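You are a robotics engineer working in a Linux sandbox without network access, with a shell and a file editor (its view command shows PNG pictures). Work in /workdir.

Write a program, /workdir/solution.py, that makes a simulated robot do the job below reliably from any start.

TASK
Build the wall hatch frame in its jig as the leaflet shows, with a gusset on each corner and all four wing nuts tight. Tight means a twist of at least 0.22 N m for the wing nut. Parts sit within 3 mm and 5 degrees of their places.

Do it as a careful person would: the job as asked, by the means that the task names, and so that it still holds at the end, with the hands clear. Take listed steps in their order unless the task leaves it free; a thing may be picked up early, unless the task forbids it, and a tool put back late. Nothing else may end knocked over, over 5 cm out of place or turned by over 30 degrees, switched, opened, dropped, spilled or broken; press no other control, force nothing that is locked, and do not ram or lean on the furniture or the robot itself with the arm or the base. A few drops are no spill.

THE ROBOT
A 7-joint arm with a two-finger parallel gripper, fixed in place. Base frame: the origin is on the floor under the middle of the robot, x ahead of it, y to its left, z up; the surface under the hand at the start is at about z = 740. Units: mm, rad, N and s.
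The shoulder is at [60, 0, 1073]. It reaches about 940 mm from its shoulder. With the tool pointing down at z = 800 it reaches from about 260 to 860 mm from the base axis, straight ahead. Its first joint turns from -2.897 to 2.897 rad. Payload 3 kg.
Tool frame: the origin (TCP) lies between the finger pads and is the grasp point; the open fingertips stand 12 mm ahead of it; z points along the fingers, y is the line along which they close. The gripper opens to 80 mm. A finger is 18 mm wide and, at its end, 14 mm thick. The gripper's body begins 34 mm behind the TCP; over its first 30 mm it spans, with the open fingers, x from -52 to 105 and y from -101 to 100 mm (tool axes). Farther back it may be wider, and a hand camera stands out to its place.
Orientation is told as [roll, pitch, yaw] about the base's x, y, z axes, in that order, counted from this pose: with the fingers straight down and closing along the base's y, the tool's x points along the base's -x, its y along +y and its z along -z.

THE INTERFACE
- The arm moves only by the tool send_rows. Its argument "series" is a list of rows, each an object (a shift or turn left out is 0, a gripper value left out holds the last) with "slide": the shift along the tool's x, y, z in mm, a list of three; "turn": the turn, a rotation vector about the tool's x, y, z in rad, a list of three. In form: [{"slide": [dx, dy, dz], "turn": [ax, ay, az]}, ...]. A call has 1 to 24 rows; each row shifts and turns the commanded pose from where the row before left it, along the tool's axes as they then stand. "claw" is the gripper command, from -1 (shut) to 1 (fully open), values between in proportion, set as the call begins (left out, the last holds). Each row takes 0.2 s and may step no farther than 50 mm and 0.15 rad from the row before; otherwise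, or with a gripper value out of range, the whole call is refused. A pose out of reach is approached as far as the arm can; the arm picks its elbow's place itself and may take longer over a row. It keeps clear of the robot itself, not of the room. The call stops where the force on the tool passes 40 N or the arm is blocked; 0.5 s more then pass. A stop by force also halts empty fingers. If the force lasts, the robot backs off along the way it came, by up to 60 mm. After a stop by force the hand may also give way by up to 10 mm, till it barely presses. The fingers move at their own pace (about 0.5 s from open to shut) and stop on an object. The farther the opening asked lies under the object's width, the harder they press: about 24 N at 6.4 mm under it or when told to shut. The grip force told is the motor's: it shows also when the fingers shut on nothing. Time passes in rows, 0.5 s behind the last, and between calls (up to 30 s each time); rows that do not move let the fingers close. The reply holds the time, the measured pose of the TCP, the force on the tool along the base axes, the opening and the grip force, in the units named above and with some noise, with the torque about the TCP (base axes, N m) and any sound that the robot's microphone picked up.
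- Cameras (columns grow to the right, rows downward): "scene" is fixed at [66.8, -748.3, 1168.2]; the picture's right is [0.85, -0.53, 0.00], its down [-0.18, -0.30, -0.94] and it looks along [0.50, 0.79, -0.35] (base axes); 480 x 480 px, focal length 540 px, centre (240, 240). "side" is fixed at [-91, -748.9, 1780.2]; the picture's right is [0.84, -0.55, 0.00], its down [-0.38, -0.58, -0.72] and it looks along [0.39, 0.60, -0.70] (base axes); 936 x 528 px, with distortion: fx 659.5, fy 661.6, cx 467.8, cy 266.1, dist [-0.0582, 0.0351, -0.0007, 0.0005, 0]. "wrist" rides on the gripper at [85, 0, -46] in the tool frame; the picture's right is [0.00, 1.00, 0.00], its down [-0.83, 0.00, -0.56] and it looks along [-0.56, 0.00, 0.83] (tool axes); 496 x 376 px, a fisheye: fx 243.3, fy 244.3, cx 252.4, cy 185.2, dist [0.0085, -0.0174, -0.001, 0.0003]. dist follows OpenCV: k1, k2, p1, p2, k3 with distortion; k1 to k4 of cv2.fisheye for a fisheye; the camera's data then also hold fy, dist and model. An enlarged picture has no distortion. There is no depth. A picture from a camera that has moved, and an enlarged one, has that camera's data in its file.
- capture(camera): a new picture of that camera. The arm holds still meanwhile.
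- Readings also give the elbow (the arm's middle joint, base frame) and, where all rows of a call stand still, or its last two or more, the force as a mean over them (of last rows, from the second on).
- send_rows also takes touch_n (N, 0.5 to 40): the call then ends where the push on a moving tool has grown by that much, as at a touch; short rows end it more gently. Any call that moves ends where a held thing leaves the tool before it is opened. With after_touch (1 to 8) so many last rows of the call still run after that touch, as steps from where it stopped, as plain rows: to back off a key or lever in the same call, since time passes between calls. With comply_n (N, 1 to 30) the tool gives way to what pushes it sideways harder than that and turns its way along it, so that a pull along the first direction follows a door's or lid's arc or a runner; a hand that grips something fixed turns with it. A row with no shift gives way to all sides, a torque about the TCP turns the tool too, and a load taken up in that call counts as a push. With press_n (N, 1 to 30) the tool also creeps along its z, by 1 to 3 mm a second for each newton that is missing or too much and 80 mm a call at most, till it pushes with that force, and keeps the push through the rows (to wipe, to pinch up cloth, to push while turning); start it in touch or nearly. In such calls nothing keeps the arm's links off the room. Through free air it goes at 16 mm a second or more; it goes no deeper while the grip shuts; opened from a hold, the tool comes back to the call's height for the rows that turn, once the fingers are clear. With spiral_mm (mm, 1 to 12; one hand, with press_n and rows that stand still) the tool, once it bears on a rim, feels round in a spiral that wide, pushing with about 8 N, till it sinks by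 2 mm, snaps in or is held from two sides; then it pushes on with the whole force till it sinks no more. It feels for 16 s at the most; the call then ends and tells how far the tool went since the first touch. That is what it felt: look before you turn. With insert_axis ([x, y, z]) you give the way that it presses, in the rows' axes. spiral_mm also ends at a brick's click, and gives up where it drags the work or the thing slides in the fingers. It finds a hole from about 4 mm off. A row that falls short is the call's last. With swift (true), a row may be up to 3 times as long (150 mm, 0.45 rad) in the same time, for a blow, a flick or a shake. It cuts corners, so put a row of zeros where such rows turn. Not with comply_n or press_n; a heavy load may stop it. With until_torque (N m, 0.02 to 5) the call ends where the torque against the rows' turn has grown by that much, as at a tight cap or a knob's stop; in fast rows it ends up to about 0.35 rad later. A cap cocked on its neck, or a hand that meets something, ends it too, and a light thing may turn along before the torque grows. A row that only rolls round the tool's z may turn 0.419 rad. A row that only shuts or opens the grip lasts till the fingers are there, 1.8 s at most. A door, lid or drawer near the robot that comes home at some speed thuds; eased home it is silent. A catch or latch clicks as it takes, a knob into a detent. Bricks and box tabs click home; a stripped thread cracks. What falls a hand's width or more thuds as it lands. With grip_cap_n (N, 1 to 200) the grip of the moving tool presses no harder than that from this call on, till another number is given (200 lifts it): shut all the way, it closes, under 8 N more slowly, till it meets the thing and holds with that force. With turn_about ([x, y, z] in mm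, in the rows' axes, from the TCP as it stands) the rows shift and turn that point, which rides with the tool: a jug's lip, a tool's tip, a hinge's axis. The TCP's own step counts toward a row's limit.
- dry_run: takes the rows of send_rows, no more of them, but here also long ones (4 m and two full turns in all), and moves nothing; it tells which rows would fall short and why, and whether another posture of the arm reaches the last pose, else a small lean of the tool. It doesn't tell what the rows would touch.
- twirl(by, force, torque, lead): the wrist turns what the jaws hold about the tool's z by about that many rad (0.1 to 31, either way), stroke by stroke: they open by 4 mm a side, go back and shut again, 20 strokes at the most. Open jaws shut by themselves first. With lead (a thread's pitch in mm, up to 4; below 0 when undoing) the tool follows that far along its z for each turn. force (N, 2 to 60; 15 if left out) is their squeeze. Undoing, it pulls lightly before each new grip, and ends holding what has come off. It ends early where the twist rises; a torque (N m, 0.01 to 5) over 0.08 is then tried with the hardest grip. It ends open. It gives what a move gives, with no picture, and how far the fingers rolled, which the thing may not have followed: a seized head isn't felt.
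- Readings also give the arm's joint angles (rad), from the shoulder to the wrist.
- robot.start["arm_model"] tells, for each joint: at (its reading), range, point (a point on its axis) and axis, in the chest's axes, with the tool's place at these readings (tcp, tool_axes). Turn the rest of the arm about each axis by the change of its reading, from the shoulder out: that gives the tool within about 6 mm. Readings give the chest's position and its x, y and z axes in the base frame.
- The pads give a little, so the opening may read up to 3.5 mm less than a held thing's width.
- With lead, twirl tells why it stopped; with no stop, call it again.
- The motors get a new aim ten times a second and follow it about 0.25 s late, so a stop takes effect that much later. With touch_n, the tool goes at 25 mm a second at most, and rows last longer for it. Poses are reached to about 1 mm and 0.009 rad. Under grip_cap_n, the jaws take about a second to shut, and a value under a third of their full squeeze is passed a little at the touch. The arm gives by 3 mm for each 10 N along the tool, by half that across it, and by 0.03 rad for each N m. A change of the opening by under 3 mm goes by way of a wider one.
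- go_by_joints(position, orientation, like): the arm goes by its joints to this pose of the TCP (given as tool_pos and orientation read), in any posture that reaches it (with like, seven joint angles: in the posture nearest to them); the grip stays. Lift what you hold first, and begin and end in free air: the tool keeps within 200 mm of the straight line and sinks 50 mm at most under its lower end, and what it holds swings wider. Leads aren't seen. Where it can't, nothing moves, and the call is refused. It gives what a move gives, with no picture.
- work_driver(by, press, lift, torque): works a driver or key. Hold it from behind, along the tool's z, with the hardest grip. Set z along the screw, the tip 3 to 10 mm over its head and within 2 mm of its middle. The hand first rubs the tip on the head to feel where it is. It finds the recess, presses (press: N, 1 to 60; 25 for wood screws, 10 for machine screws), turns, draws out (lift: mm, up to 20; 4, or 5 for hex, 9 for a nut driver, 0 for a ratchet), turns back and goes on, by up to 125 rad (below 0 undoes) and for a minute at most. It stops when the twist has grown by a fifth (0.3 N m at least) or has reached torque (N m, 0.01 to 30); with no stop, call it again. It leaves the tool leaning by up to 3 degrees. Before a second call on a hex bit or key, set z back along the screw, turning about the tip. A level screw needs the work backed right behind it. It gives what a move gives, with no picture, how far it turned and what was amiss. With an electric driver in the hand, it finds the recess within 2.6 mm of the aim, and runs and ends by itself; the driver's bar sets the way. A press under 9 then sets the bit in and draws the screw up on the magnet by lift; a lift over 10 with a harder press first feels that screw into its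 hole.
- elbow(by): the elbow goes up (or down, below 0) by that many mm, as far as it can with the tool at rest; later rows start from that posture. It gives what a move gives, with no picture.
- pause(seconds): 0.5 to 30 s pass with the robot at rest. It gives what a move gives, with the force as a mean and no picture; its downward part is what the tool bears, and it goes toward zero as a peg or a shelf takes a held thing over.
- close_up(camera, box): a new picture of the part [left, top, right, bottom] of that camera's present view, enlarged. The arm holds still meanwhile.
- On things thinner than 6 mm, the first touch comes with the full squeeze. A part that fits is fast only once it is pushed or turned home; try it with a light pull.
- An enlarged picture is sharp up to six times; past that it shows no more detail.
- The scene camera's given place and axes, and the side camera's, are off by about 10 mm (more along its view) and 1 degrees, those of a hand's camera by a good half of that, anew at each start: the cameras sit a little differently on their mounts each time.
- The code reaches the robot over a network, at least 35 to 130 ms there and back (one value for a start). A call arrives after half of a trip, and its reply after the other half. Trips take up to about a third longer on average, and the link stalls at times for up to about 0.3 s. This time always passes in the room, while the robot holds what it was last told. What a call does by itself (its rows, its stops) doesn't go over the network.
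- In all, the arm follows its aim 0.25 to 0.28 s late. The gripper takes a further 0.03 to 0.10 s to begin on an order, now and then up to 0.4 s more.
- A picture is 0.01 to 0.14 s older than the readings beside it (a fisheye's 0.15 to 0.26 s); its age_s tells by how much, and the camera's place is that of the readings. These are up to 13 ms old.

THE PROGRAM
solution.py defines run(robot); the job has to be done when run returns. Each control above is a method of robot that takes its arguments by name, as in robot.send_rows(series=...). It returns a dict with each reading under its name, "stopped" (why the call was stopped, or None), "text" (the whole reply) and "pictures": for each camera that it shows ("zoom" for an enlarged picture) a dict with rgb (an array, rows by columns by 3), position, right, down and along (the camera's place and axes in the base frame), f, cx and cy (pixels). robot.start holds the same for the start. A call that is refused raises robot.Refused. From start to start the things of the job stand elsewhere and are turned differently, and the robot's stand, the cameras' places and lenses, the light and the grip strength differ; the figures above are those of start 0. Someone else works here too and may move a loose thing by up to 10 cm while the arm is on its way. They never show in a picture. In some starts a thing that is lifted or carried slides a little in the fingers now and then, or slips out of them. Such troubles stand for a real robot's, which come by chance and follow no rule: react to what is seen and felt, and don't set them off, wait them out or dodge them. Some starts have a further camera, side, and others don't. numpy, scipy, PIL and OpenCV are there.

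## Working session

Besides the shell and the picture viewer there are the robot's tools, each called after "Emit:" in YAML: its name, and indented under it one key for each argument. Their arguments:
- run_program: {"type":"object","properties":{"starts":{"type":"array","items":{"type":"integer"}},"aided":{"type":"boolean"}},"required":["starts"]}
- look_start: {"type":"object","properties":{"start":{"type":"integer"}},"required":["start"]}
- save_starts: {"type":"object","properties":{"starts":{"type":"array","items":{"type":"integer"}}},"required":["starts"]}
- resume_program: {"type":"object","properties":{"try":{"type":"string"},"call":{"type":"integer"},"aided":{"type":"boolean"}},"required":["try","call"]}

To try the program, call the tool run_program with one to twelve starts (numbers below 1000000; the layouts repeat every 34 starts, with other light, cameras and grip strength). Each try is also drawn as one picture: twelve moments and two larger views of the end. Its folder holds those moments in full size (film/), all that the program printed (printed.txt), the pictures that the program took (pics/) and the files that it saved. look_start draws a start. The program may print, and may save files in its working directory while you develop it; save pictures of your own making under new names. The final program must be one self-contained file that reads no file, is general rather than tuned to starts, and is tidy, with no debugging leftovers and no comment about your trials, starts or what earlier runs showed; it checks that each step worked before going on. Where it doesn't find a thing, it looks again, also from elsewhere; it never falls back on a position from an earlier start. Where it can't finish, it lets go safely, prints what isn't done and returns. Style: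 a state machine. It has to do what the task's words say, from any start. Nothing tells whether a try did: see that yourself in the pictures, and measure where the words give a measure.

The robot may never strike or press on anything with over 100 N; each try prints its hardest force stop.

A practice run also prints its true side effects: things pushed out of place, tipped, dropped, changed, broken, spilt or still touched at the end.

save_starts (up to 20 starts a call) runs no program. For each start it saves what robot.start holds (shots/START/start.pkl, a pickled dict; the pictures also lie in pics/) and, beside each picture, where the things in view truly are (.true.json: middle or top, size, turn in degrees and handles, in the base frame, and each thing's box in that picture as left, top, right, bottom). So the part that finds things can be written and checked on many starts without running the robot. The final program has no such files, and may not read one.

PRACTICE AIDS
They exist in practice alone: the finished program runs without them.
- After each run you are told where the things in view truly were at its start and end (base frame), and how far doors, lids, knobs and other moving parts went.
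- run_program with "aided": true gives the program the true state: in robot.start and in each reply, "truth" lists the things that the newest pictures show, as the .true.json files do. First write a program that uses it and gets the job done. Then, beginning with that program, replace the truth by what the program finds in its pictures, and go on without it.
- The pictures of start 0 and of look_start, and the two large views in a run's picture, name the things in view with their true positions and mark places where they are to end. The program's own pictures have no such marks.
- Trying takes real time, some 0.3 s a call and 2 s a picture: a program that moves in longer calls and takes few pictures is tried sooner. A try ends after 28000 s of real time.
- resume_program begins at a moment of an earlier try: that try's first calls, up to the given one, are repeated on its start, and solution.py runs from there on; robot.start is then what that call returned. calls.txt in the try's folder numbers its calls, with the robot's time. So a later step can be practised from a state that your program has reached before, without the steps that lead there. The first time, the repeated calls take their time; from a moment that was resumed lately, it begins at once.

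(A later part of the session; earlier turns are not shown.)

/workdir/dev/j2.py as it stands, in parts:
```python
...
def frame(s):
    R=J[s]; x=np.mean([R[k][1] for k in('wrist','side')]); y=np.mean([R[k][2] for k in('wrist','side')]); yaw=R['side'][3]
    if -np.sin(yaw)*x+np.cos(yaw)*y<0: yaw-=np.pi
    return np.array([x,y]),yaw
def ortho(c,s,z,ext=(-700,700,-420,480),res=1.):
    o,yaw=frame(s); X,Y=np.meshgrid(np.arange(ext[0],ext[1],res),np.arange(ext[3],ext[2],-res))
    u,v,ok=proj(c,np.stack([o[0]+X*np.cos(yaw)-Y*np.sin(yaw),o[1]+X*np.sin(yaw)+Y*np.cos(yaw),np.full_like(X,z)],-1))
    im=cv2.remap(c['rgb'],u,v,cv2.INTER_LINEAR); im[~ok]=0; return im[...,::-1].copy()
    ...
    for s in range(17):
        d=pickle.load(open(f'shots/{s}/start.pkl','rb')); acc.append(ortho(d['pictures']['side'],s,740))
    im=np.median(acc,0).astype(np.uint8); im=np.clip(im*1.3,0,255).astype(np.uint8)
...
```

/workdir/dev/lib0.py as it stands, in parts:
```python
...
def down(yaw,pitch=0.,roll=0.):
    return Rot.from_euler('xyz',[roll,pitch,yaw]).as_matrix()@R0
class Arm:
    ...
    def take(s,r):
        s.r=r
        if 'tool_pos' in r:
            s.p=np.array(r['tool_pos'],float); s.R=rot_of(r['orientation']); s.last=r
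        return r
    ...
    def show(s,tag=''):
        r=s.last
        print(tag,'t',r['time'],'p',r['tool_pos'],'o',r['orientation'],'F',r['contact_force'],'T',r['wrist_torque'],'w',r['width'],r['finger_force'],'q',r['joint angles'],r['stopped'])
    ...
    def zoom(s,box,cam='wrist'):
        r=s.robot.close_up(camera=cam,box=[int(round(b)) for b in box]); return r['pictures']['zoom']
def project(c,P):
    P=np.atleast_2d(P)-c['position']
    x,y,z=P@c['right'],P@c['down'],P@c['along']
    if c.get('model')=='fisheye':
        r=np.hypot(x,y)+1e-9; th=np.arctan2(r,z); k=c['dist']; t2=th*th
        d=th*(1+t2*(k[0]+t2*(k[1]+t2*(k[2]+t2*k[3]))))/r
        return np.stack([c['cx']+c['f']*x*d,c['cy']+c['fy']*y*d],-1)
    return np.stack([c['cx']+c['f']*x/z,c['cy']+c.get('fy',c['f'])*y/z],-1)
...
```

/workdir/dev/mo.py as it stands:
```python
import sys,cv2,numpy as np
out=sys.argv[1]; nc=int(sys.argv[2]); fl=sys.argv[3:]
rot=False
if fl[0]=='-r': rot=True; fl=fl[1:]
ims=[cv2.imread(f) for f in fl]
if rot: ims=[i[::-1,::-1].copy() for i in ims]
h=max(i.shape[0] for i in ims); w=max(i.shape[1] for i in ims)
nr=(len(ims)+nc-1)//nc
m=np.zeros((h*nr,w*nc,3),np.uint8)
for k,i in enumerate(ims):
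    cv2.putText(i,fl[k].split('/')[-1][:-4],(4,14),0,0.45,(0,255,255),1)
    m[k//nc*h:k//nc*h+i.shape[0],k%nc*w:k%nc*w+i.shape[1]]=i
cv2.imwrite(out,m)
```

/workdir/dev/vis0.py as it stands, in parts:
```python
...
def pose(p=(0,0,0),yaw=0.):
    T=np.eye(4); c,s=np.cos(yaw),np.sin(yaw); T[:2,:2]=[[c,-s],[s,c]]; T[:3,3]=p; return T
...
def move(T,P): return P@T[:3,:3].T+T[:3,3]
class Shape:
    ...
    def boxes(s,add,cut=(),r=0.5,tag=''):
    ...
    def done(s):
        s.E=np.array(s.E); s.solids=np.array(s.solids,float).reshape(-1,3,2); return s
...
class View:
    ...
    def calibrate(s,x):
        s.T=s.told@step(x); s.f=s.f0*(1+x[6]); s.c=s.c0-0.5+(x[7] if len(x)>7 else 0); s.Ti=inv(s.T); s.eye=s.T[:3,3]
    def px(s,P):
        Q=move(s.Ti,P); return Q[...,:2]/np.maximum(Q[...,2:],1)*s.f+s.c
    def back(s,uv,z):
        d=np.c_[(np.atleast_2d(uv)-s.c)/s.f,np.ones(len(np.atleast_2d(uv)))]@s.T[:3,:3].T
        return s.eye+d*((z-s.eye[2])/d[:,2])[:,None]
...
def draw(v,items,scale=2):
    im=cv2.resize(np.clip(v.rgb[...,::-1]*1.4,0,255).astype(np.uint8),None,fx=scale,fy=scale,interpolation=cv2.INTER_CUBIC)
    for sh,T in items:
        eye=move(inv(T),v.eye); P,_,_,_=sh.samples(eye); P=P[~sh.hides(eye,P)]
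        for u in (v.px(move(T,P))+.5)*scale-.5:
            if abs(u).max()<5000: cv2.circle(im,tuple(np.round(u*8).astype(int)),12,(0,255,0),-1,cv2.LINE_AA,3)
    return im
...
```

View /workdir/dev/m.png

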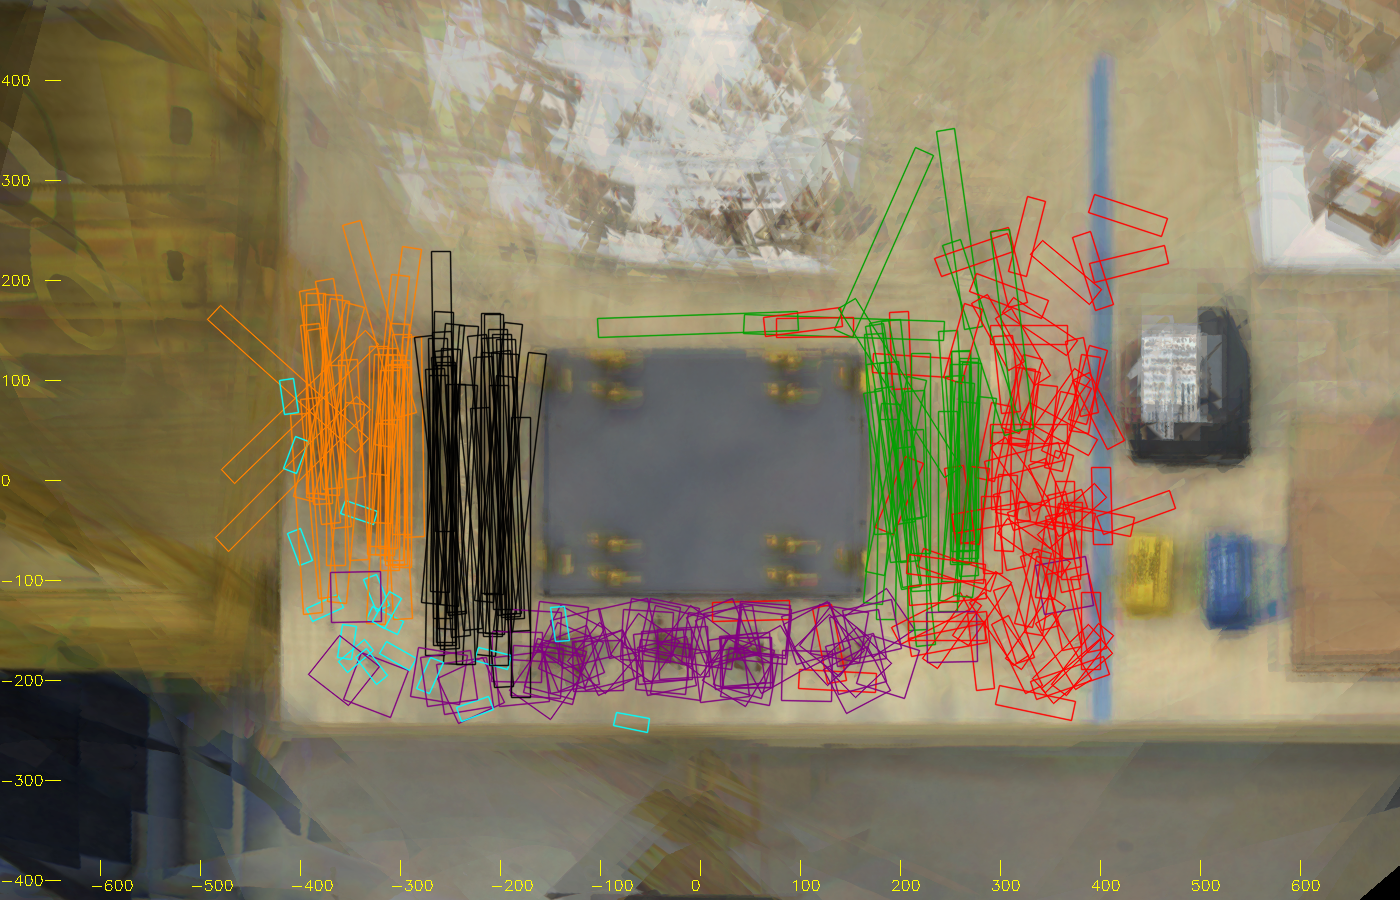

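```bash
cd /workdir; cat > dev/t4.py <<'E'
def run(robot):
    a=Arm(robot)
    data=[]
    Z={'slide':[0,0,0]}
    def go(p,R,**kw):
        p=np.array(p,float)
        rows=a.rows(a.p,a.R,p,R,35,0.12)+[Z,Z]
        for i in range(0,len(rows),24): a.take(robot.send_rows(series=rows[i:i+24],**kw))
        a.show()
    def shot(tag,box,cam='wrist'):
        z=a.zoom(box,cam); data.append(dict(tag=tag,pic=z,p=a.p.copy(),R=a.R.copy(),q=a.last['joint angles']))
    sc=robot.start['pictures']['scene']
    P=np.array([430,-150,1130.]); d=P-sc['position']; az=np.arctan2(d[1],d[0])
    for yaw,cl in ((az,-0.4),(az-np.pi/2,-0.4)):
        go(P,down(yaw),claw=cl)
        u=project(sc,P+[0,0,60])[0]
        shot('hand',[u[0]-105,max(0,u[1]-105),u[0]+105,max(0,u[1]-105)+210],'scene')
    B=[252-160,185-170,252+160,185+100]
    for p,yaw in (([480,-300,980],0),([520,-230,960],-1.2),([620,-100,980],0.5),([620,250,980],-0.3),([450,350,980],1.2),([560,330,980],2.0)):
        go(p,down(yaw),claw=1); shot('env',B)
    go([580,95,900],down(0),claw=-1)
    go([580,95,775],down(0))
    for i in range(2):
        r=a.take(robot.send_rows(series=[{'slide':[0,0,1.]}]*20,touch_n=3)); a.show('touch'); print(r['text'])
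        a.take(robot.pause(seconds=1)); a.show()
        a.take(robot.send_rows(series=[{'slide':[0,0,-8.]}])); a.show()
    r=robot.dry_run(series=[{'slide':[0,0,-50]},{'slide':[-100,-200,0]},{'slide':[-200,-200,0]},{'slide':[300,0,0],'turn':[0,0,3]}]); print(r)
    pickle.dump(data,open('geo1.pkl','wb'))
E
cat dev/lib0.py dev/t4.py > solution.py; python3 - <<'E'
import sys; sys.path.insert(0,'/workdir/dev')
from j2 import *
for s in range(17):
    o,yaw=frame(s); Rm=np.array([[np.cos(yaw),-np.sin(yaw)],[np.sin(yaw),np.cos(yaw)]])
    for t in json.load(open(f'shots/{s}/pics/000_side.true.json'))['things']:
        r=np.hypot(t['centre'][0]-60,t['centre'][1]); az=np.degrees(np.arctan2(t['centre'][1],t['centre'][0]-60))
        if r>795: print(s,t['name'][:9],round(r),'rel',round((t['yaw']-az+90)%180-90),((np.array(t['centre'][:2])-o)@Rm).round(),end=' | ')
E
```

```text
0 drilled e 805 rel 8 [-412.  101.] | 1 grooved i 808 rel 20 [260. 251.] | 2 drilled e 799 rel -26 [-379.   56.] | 2 short blo 878 rel 32 [309. 212.] | 4 grooved i 854 rel 42 [283. 142.] | 4 short blo 861 rel 16 [388.  95.] | 5 drilled e 830 rel -83 [-400.   73.] | 5 short blo 872 rel -54 [429. 216.] | 7 short blo 819 rel 74 [366. 208.] | 8 drilled e 881 rel -21 [-379.   91.] | 8 short blo 840 rel -84 [115. 152.] | 9 short blo 824 rel -84 [428. 265.] | 10 short blo 828 rel 10 [327. 243.] | 
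```

Emit:
run_program:
  starts: [0]
  aided: true

```text
start 0: the program ran to its end; ended at 42 s after 25 calls; force stops 0; side effects: none; picture: runs/008_start0/film.png
truly, at the start (base frame, mm): notched rail middle [544.0, 304.0, 768.0], turned -4.0 degrees; drilled end stud middle [595.0, 405.0, 759.0], turned 0.0 degrees; grooved inner stud middle [584.0, -96.0, 759.0], turned 168.0 degrees; notched rail middle [608.0, 358.0, 768.0], turned 179.0 degrees; drilled end stud middle [681.0, 512.0, 759.0], turned 48.0 degrees; grooved inner stud middle [597.0, -167.0, 759.0], turned -3.0 degrees; short blocking piece middle [428.0, -152.0, 753.0], turned -35.0 degrees; short blocking piece middle [554.0, -302.0, 753.0], turned 1.0 degrees; short blocking piece middle [725.0, -229.0, 753.0], turned 90.0 degrees; short blocking piece middle [512.0, -234.0, 753.0], turned 55.0 degrees; short blocking piece middle [652.0, -224.0, 753.0], turned -11.0 degrees; corner gusset middle [431.0, 239.0, 746.0], turned 83.0 degrees; corner gusset middle [375.0, 424.0, 746.0], turned -21.0 degrees; corner gusset middle [419.0, 90.0, 746.0], turned -98.0 degrees; corner gusset middle [384.0, -7.0, 746.0], turned -92.0 degrees; wing nut middle [513.0, 500.0, 749.0], turned 22.0 degrees
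truly, at the end (base frame, mm): notched rail middle [544.0, 304.0, 768.0], turned -4.0 degrees; drilled end stud middle [595.0, 405.0, 759.0], turned 0.0 degrees; grooved inner stud middle [584.0, -96.0, 759.0], turned 168.0 degrees; notched rail middle [608.0, 358.0, 768.0], turned 179.0 degrees; drilled end stud middle [681.0, 512.0, 759.0], turned 48.0 degrees; grooved inner stud middle [597.0, -167.0, 759.0], turned -3.0 degrees; short blocking piece middle [428.0, -152.0, 753.0], turned -35.0 degrees; short blocking piece middle [554.0, -302.0, 753.0], turned 1.0 degrees; short blocking piece middle [725.0, -229.0, 753.0], turned 90.0 degrees; short blocking piece middle [512.0, -234.0, 753.0], turned 55.0 degrees; short blocking piece middle [652.0, -224.0, 753.0], turned -11.0 degrees; corner gusset middle [431.0, 239.0, 746.0], turned 83.0 degrees; corner gusset middle [375.0, 424.0, 746.0], turned -21.0 degrees; corner gusset middle [419.0, 90.0, 746.0], turned -98.0 degrees; corner gusset middle [384.0, -7.0, 746.0], turned -92.0 degrees; wing nut middle [513.0, 500.0, 749.0], turned 22.0 degrees
'would fall short': 'row 3, 4 (row 3: the arm is stretched; short by 73.0 mm and 0.0 rad; another posture of the arm reaches the last pose)', 'truth': [{'name': 'notched rail', 'centre': [544.0, 304.0, 768.0], 'size': [280.0, 19.0, 57.0], 'yaw': -4.0, 'tilt': 0, 'foot_top_z': [740.0, 797.0]}, {'name': 'drilled end stud', 'centre': [595.0, 405.0, 759.0], 'size': [200.0, 19.0, 38.0], 'yaw': 0.0, 'tilt': 0, 'foot_top_z': [740.0, 778.0]}, {'name': 'grooved inner stud', 'centre': [584.0, -96.0, 759.0], 'size': [200.0, 19.0, 38.0], 'yaw': 168.0, 'tilt': 0, 'foot_top_z': [740.0, 778.0]}, {'name': 'notched rail', 'centre': [608.0, 358.0, 768.0], 'size': [280.0, 19.0, 57.0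], 'yaw': 179.0, 'tilt': 0, 'foot_top_z': [740.0, 797.0]}, {'name': 'drilled end stud', 'centre': [681.0, 512.0, 759.0], 'size': [200.0, 19.0, 38.0], 'yaw': 48.0, 'tilt': 0, 'foot_top_z': [740.0, 778.0]}, {'name': 'grooved inner stud', 'centre': [597.0, -167.0, 759.0], 'size': [200.0, 19.0, 38.0], 'yaw': -3.0, 'tilt': 0, 'foot_top_z': [740.0, 778.0]}, {'name': 'short blocking piece', 'centre': [428.0, -152.0, 753.0], 'size': [77.0, 19.0, 26.0], 'yaw': -35.0, 'tilt': 0, 'foot_top_z': [740.0, 766.0]}, {'name': 'short blocking piece', 'centre': [554.0, -302.0, 753.0], 'size': [77.0, 19.0, 26.0], 'yaw': 1.0, 'tilt': 0, 'foot_top_z': [740.0, 766.0]}, {'name': 'short blocking piece', 'centre': [725.0, -229.0, 753.0], 'size': [77.0, 19.0, 26.0], 'yaw': 90.0, 'tilt': 0, 'foot_top_z': [740.0, 766.0]}, {'name': 'short blocking piece', 'centre': [512.0, -234.0, 753.0], 'size': [77.0, 19.0, 26.0], 'yaw': 55.0, 'tilt': 0, 'foot_top_z': [740.0, 766.0]}, {'name': 'short blocking piece', 'centre': [652.0, -224.0, 753.0], 'size': [77.0, 19.0, 26.0], 'yaw': -11.0, 'tilt': 0, 'foot_top_z': [740.0, 766.0]}, {'name': 'corner gusset', 'centre': [431.0, 239.0, 746.0], 'size': [50.0, 50.0, 12.0], 'yaw': 83.0, 'tilt': 0, 'foot_top_z': [740.0, 752.0]}, {'name': 'corner gusset', 'centre': [375.0, 424.0, 746.0], 'size': [50.0, 50.0, 12.0], 'yaw': -21.0, 'tilt': 0, 'foot_top_z': [740.0, 752.0]}, {'name': 'corner gusset', 'centre': [419.0, 90.0, 746.0], 'size': [50.0, 50.0, 12.0], 'yaw': -98.0, 'tilt': 0, 'foot_top_z': [740.0, 752.0]}, {'name': 'corner gusset', 'centre': [384.0, -7.0, 746.0], 'size': [50.0, 50.0, 12.0], 'yaw': -92.0, 'tilt': 0, 'foot_top_z': [740.0, 752.0]}, {'name': 'wing nut', 'centre': [513.0, 500.0, 749.0], 'size': [34.0, 14.0, 18.0], 'yaw': 22.0, 'tilt': 0, 'foot_top_z': [740.0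, 758.0]}], 'pictures': {}}
```

```bash
cd /workdir; d=$(ls -d runs/* | tail -1); cut -c1-700 $d/printed.txt | grep -v "^chest\|^elbow"; python3 dev/mo.py dev/m.png 4 $(ls $d/pics/*zoom.png)
```

```text
 t 2.8 p [430.6, -148.7, 1129.7] o [0.0, -0.002, 1.028] F [0.1, -0.3, 0.1] T [-0.03, -0.01, -0.03] w 24.1 0.0 q [0.108, -0.548, -0.419, 2.409, -0.223, 1.248, -1.211] None
 t 6.6 p [429.2, -150.4, 1131.0] o [-0.002, 0.0, -0.55] F [0.2, -0.3, 0.5] T [0.01, 0.01, -0.02] w 24.1 0.2 q [-0.208, -0.504, -0.154, 2.412, -0.08, 1.229, 0.234] None
 t 9.1 p [479.3, -299.9, 980.9] o [-0.002, 0.0, 0.004] F [0.1, -0.2, -0.4] T [0.02, 0.01, -0.01] w 79.8 0.0 q [-0.204, 0.023, -0.417, 2.295, 0.012, 0.826, -0.632] None
 t 12.4 p [523.1, -230.9, 958.4] o [-0.002, -0.002, -1.197] F [-0.6, 0.2, -0.5] T [0.03, 0.02, 0.02] w 79.8 0.1 q [-0.101, 0.068, -0.361, 2.307, 0.031, 0.771, 0.712] None
 t 16.4 p [618.9, -102.1, 981.3] o [0.005, 0.0, 0.496] F [0.4, 0.3, -0.5] T [-0.01, 0.0, -0.02] w 79.8 0.1 q [-0.044, 0.166, -0.141, 2.1, 0.035, 0.881, -0.702] None
 t 19.7 p [621.7, 251.6, 980.2] o [0.0, -0.002, -0.302] F [-0.4, 1.3, 0.1] T [-0.02, -0.02, 0.01] w 79.8 0.0 q [0.377, 0.295, 0.047, 1.92, -0.019, 0.927, 0.737] None
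 t 23.4 p [450.2, 350.3, 979.8] o [-0.002, -0.004, 1.203] F [0.3, 0.0, 0.6] T [-0.01, 0.01, -0.01] w 79.8 0.1 q [0.436, 0.047, 0.297, 2.267, -0.019, 0.826, -0.456] None
 t 25.8 p [560.0, 329.3, 979.4] o [0.003, 0.002, 1.998] F [-0.5, 0.0, -0.4] T [0.05, -0.05, 0.02] w 79.8 0.0 q [0.318, 0.26, 0.279, 1.984, -0.091, 0.913, -1.354] None
 t 30.3 p [578.5, 92.3, 900.1] o [0.005, 0.005, 0.003] F [0.1, -0.3, 0.0] T [-0.03, 0.03, -0.04] w 0.0 19.0 q [0.225, 0.202, -0.051, 2.3, 0.026, 0.644, 0.152] None
 t 32.0 p [577.4, 96.8, 772.8] o [-0.005, 0.0, -0.005] F [0.1, -0.3, 0.6] T [-0.02, -0.01, 0.01] w 0.0 18.7 q [0.274, 0.506, -0.077, 2.272, 0.093, 0.365, 0.126] None
touch t 34.9 p [580.6, 97.3, 764.5] o [-0.004, 0.0, -0.005] F [0.2, 0.6, 0.0] T [0.01, 0.0, 0.01] w 0.0 18.6 q [0.271, 0.534, -0.073, 2.255, 0.094, 0.354, 0.124] stopped in row 11: the force on the tool changed by as much as was asked; the commanded pose now lies on the row's line, as far along as the tool got
time: 34.9
tool_pos: [580.6, 97.3, 764.5]
orientation: [-0.004, 0.0, -0.005]
contact_force: [0.2, 0.6, 0.0]
wrist_torque: [0.01, 0.0, 0.01]
width: 0.0
finger_force: 18.6
joint angles: [0.271, 0.534, -0.073, 2.255, 0.094, 0.354, 0.124]
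joints allow a turn about the tool's z of: [2.618, -4.538]
stopped in row 11: the force on the tool changed by as much as was asked; the commanded pose now lies on the row's line, as far along as the tool got
 t 36.5 p [580.7, 97.3, 764.5] o [-0.005, 0.0, -0.005] F [-0.4, 0.2, 0.8] T [0.0, 0.01, -0.01] w 0.0 18.8 q [0.271, 0.534, -0.073, 2.255, 0.094, 0.354, 0.124] None
 t 37.3 p [580.9, 97.4, 772.3] o [-0.005, -0.002, -0.005] F [-0.6, 0.5, -0.1] T [0.02, 0.01, -0.02] w 0.0 18.9 q [0.274, 0.515, -0.077, 2.26, 0.091, 0.368, 0.127] None
touch t 40.0 p [580.3, 96.7, 764.3] o [-0.004, 0.0, -0.003] F [-0.3, -0.1, 0.6] T [-0.01, -0.01, 0.03] w 0.0 19.0 q [0.269, 0.534, -0.072, 2.257, 0.094, 0.354, 0.124] stopped in row 11: the force on the tool changed by as much as was asked; the commanded pose now lies on the row's line, as far along as the tool got
time: 40.0
tool_pos: [580.3, 96.7, 764.3]
orientation: [-0.004, 0.0, -0.003]
contact_force: [-0.3, -0.1, 0.6]
wrist_torque: [-0.01, -0.01, 0.03]
width: 0.0
finger_force: 19.0
joint angles: [0.269, 0.534, -0.072, 2.257, 0.094, 0.354, 0.124]
joints allow a turn about the tool's z of: [2.618, -4.538]
stopped in row 11: the force on the tool changed by as much as was asked; the commanded pose now lies on the row's line, as far along as the tool got
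 t 41.6 p [580.6, 97.5, 764.6] o [-0.005, 0.0, -0.005] F [-0.1, -0.1, -0.5] T [0.0, 0.02, 0.02] w 0.0 18.7 q [0.271, 0.534, -0.073, 2.255, 0.094, 0.354, 0.126] None
 t 42.4 p [580.1, 97.2, 772.3] o [-0.005, -0.002, -0.005] F [0.8, 0.5, 0.2] T [0.0, 0.01, 0.0] w 0.0 18.9 q [0.274, 0.513, -0.075, 2.264, 0.091, 0.367, 0.127] None
{'stopped': None, 'text': 'would fall short: row 3, 4 (row 3: the arm is stretched; short by 73.0 mm and 0.0 rad; another posture of the arm reaches the last pose)', 'would fall short': 'row 3, 4 (row 3: the arm is stretched; short by 73.0 mm and 0.0 rad; another posture of the arm reaches the last pose)', 'truth': [{'name': 'notched rail', 'centre': [544.0, 304.0, 768.0], 'size': [280.0, 19.0, 57.0], 'yaw': -4.0, 'tilt': 0, 'foot_top_z': [740.0, 797.0]}, {'name': 'drilled end stud', 'centre': [595.0, 405.0, 759.0], 'size': [200.0, 19.0, 38.0], 'yaw': 0.0, 'tilt': 0, 'foot_top_z': [740.0, 778.0]}, {'name': 'grooved inner stud', 'centre': [584.0, -96.0, 759.0], 'size': [200.0, 19.0, 38.0], 'y
```

View /workdir/dev/m.png

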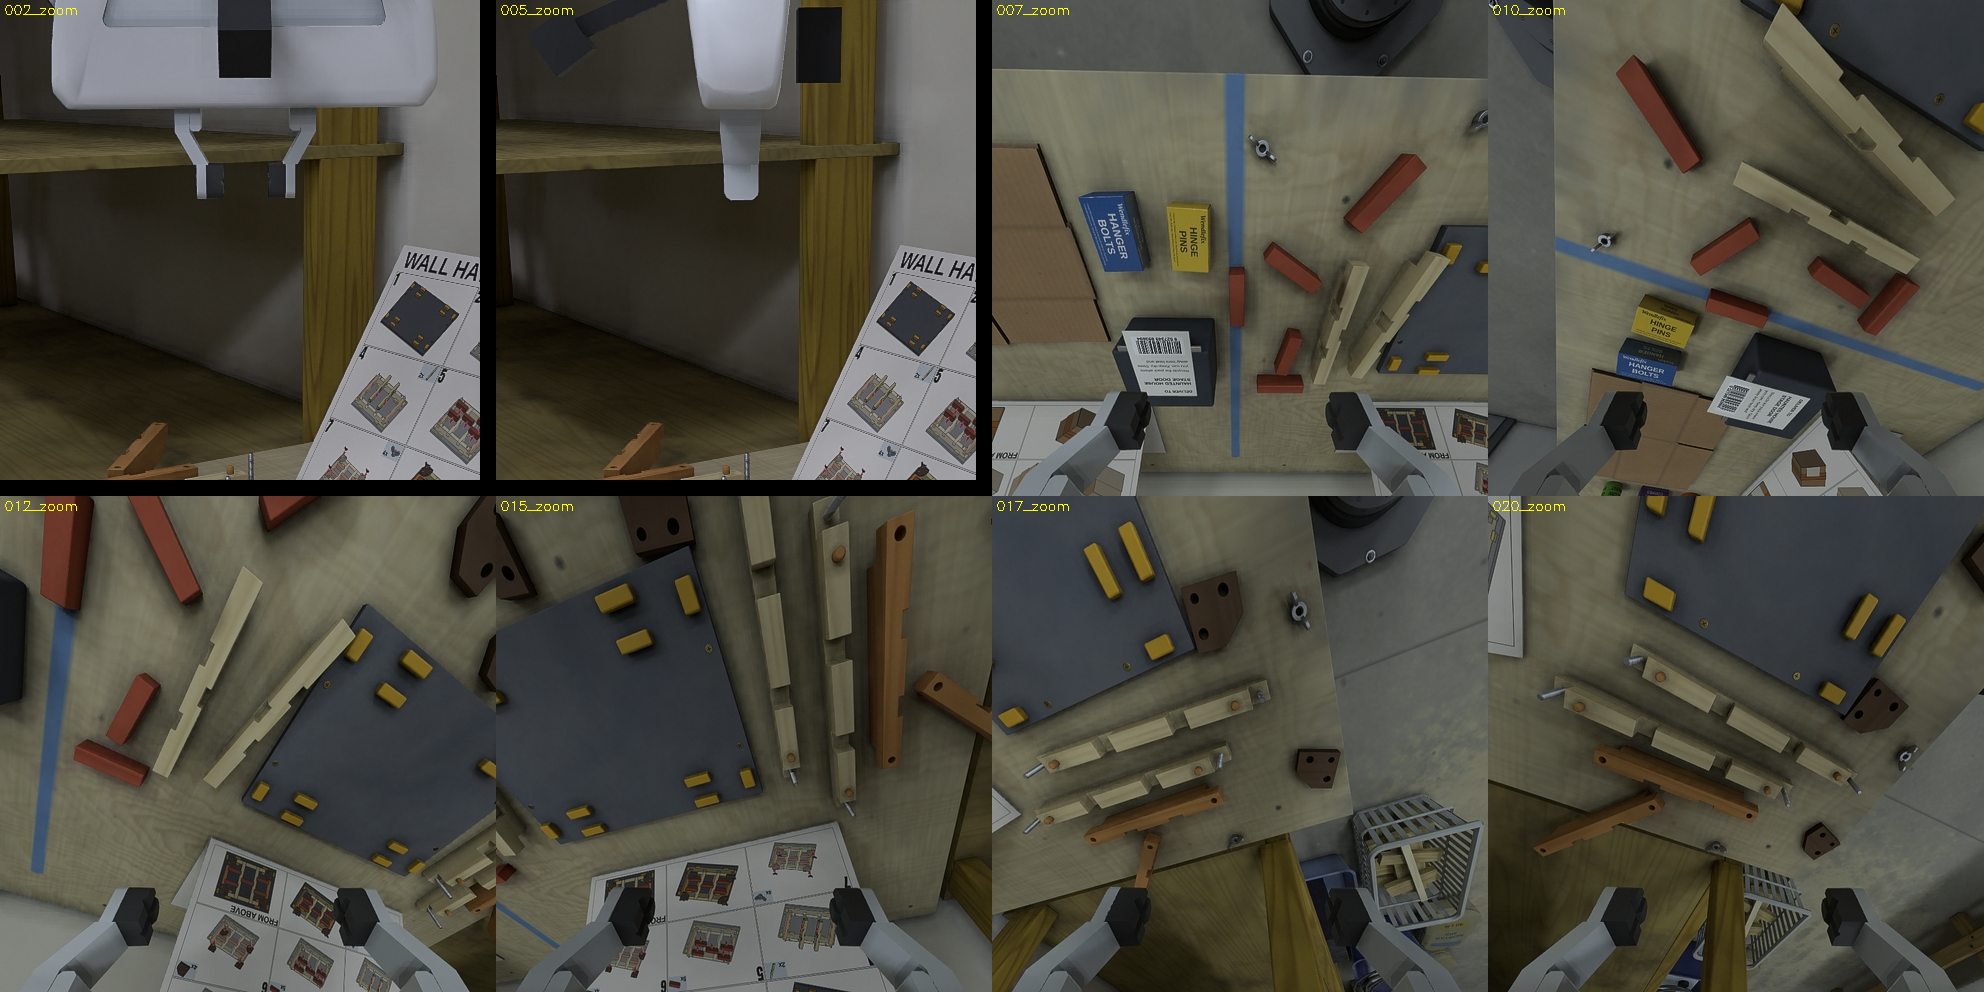

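```bash
cd /workdir; cat > dev/g4.py <<'E'
import sys,json; sys.path.insert(0,'dev')
from vis0 import *
from scipy.optimize import least_squares
cal,TJ,q=pickle.load(open('dev/jig0.pkl','rb'))
J=pose([580.5,95,740],-np.pi/2)
def L(run,k):
    c=json.load(open(f'runs/{run}/pics/{k:03d}_zoom.json')); c={a:np.array(b) for a,b in c.items()}; c['rgb']=cv2.imread(f'runs/{run}/pics/{k:03d}_zoom.png')[...,::-1]
    v=View(c); v.calibrate(cal); return v
V={k:L('008_start0',k) for k in(7,10,12,15,17,20)}; V[9]=L('004_start0',9); V[3]=L('004_start0',3);V[34]=L('004_start0',34);V[120]=L('004_start0',20);V[130]=L('005_start0',130)
def tri(n,*obs,fix=None):
    def res(P):
        r=[V[k].px(move(J,P))-np.array([u,w]) for k,u,w in obs]
        if fix: r.append([(P[fix[0]]-fix[1])*10])
        return np.concatenate(r)
    r=least_squares(res,[0,100,20.]); print(n,r.x.round(1),abs(r.fun).max().round(1))
tri('leaf br',(12,209,342),(15,96,378))
tri('leaf bl',(15,340,326),(20,34,161))
tri('leaf br2',(3,495-436,495-324),fix=(2,3))
tri('leaf tr',(9,55,448),fix=(0,160))
tri('printer top front left',(7,222,335),(10,1838-1488,390),)
tri('printer foot',(7,222,319),fix=(2,0))
tri('printer back',(7,222,404),(10,1797-1488,436))
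s=1984/1725
tri('printer 130',(130,(1620-1294)*s,(1312-862)*s-0),fix=(0,425))
tri('table corner',(17,1353-992,813-496),fix=(2,0))
tri('post a',(17,1265-992,842-496),fix=(0,-422)); tri('post b',(17,1287-992,836-496),fix=(0,-422))
tri('post a',(34,770-496,697-496),fix=(0,-422));tri('post a',(34,808-496,735-496),fix=(0,-440)); tri('post',(34,989-496,570-496),fix=(0,-430));tri('post',(34,989-496,802-496),fix=(0,-430))
tri('table edge',(34,768-496,697-496),fix=(2,0))
# overlay of box guesses
def box(b): return Shape().boxes([b]).done()
sh=[box([-490,-428,-205,-165,-100,500]),box([425,545,30,150,0,70]),box([425,473,-130,-60,0,32])]
ims=[draw(V[k],[(s_,J) for s_ in sh],1) for k in(7,10,17,20,34,130)]
cv2.imwrite('dev/m.png',np.vstack([np.hstack(ims[:3]),np.hstack(ims[3:])]))
E
python3 dev/g4.py
```

```text
leaf br [169.5 206.    1.2] 2.2
leaf bl [-249.6  200.4   10.6] 0.2
leaf br2 [169.5 205.5   3. ] 0.0
leaf tr [160.  338.1 265.5] 0.0
printer top front left [460.1 151.1 -18.5] 36.2
printer foot [430.4  19.7   0. ] 0.0
printer back [422.3  40.2 143.7] 11.3
printer 130 [425.  105.6 109.2] 0.0
table corner [-422.1 -244.     0. ] 0.0
post a [-422.  -109.1   10.1] 0.0
post b [-422.  -143.7   10.2] 0.0
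post a [-422.  -118.4   62.1] 0.0
post a [-440.   -98.6   86.7] 0.0
post [-430.  -124.7  238.5] 0.0
post [-430.  -102.3  242.7] 0.0
table edge [-425.2 -120.5   -0. ] 0.0
```

View /workdir/dev/m.png

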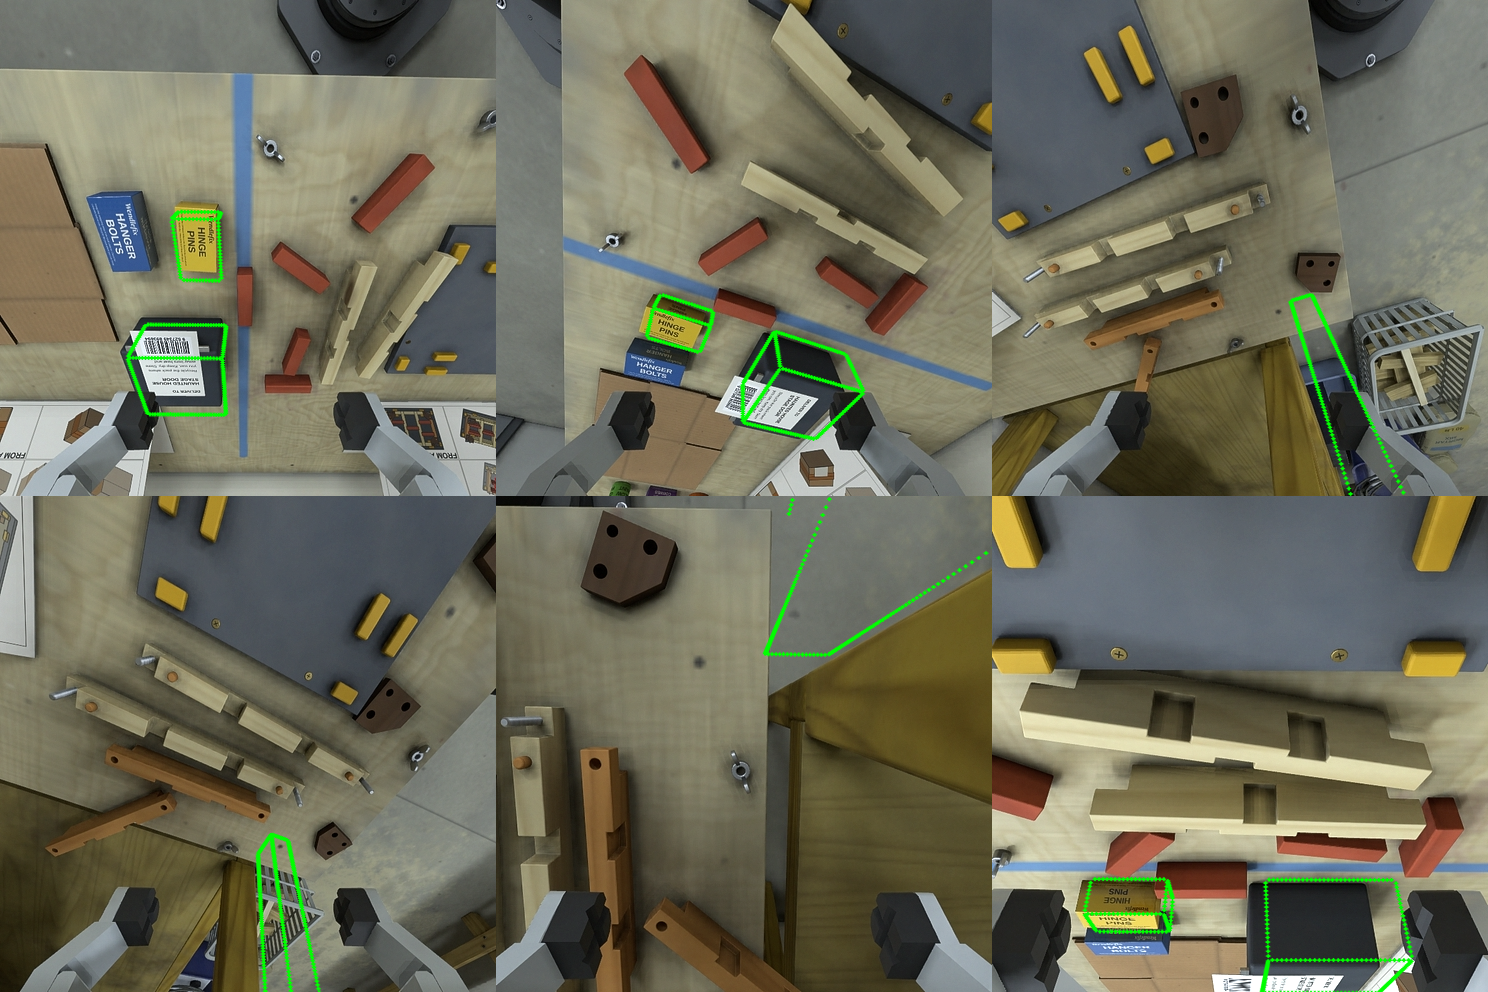

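```bash
cd /workdir; cat > dev/g5.py <<'E'
exec(open('dev/g4.py').read().split("tri('leaf br'")[0])
for k,a,b in((17,(295,340),(353,494)),(17,(273,346),(316,494)),(20,(222,366),(212,489)),(20,(243,366),(253,404)),(34,(274,200),(493,74)),(34,(312,239),(493,306))):
    e=move(inv(J),V[k].eye); P=move(inv(J),V[k].back(np.array([a,b],float),740))
    d=(P[1]-e)[:2]; print(k,e[:2].round(),[round(e[1]+d[1]/d[0]*(x-e[0])) for x in(-430,-450,-470,-490,-510,-530)])
import sys; from j2 import *
ims=[]
for z in(900,1100):
    acc=[]
    for s in range(17):
        d=pickle.load(open(f'shots/{s}/start.pkl','rb'))
        for c in('side','scene','wrist'):
            if c=='wrist' and z>1000: continue
            im=ortho(d['pictures'][c],s,z,(-700,-300,-300,500)).astype(np.float32); im[im.sum(2)==0]=np.nan; acc.append(im)
    im=np.clip(np.nan_to_num(np.nanmedian(acc,0))*2,0,255).astype(np.uint8)
    for x in range(-650,-300,50): cv2.putText(im,str(x),(x+680,790),0,.4,(0,255,255)); cv2.line(im,(x+700,0),(x+700,775),(0,255,255))
    for y in range(-250,500,50): cv2.putText(im,str(y),(0,505-y),0,.4,(0,255,255)); cv2.line(im,(35,500-y),(400,500-y),(0,255,255))
    ims.append(im)
# leaflet plane per start
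row=[]
for s in range(16):
    d=pickle.load(open(f'shots/{s}/start.pkl','rb')); im=ortho(d['pictures']['side'],s,742,(-300,600,-150,300),3.); 
    cv2.line(im,(17,32),(157,32),(0,0,255)); cv2.rectangle(im,(243,57),(283,93),(0,255,0)); row.append(im)
m=np.vstack([np.hstack(row[i:i+4]) for i in range(0,16,4)]); m=np.pad(m,((0,200),(0,0),(0,0)))
cv2.imwrite('dev/m.png',np.hstack(ims+[m]))
E
python3 dev/g5.py 2>/dev/null
```

```text
17 [-166. -164.] [-161, -161, -160, -160, -160, -160]
17 [-166. -164.] [-130, -127, -125, -122, -120, -117]
20 [-149.   20.] [-72, -78, -85, -91, -97, -104]
20 [-149.   20.] [-121, -131, -141, -151, -161, -171]
34 [-406. -111.] [-125, -136, -147, -159, -170, -181]
34 [-406. -111.] [-102, -95, -88, -81, -74, -67]
```

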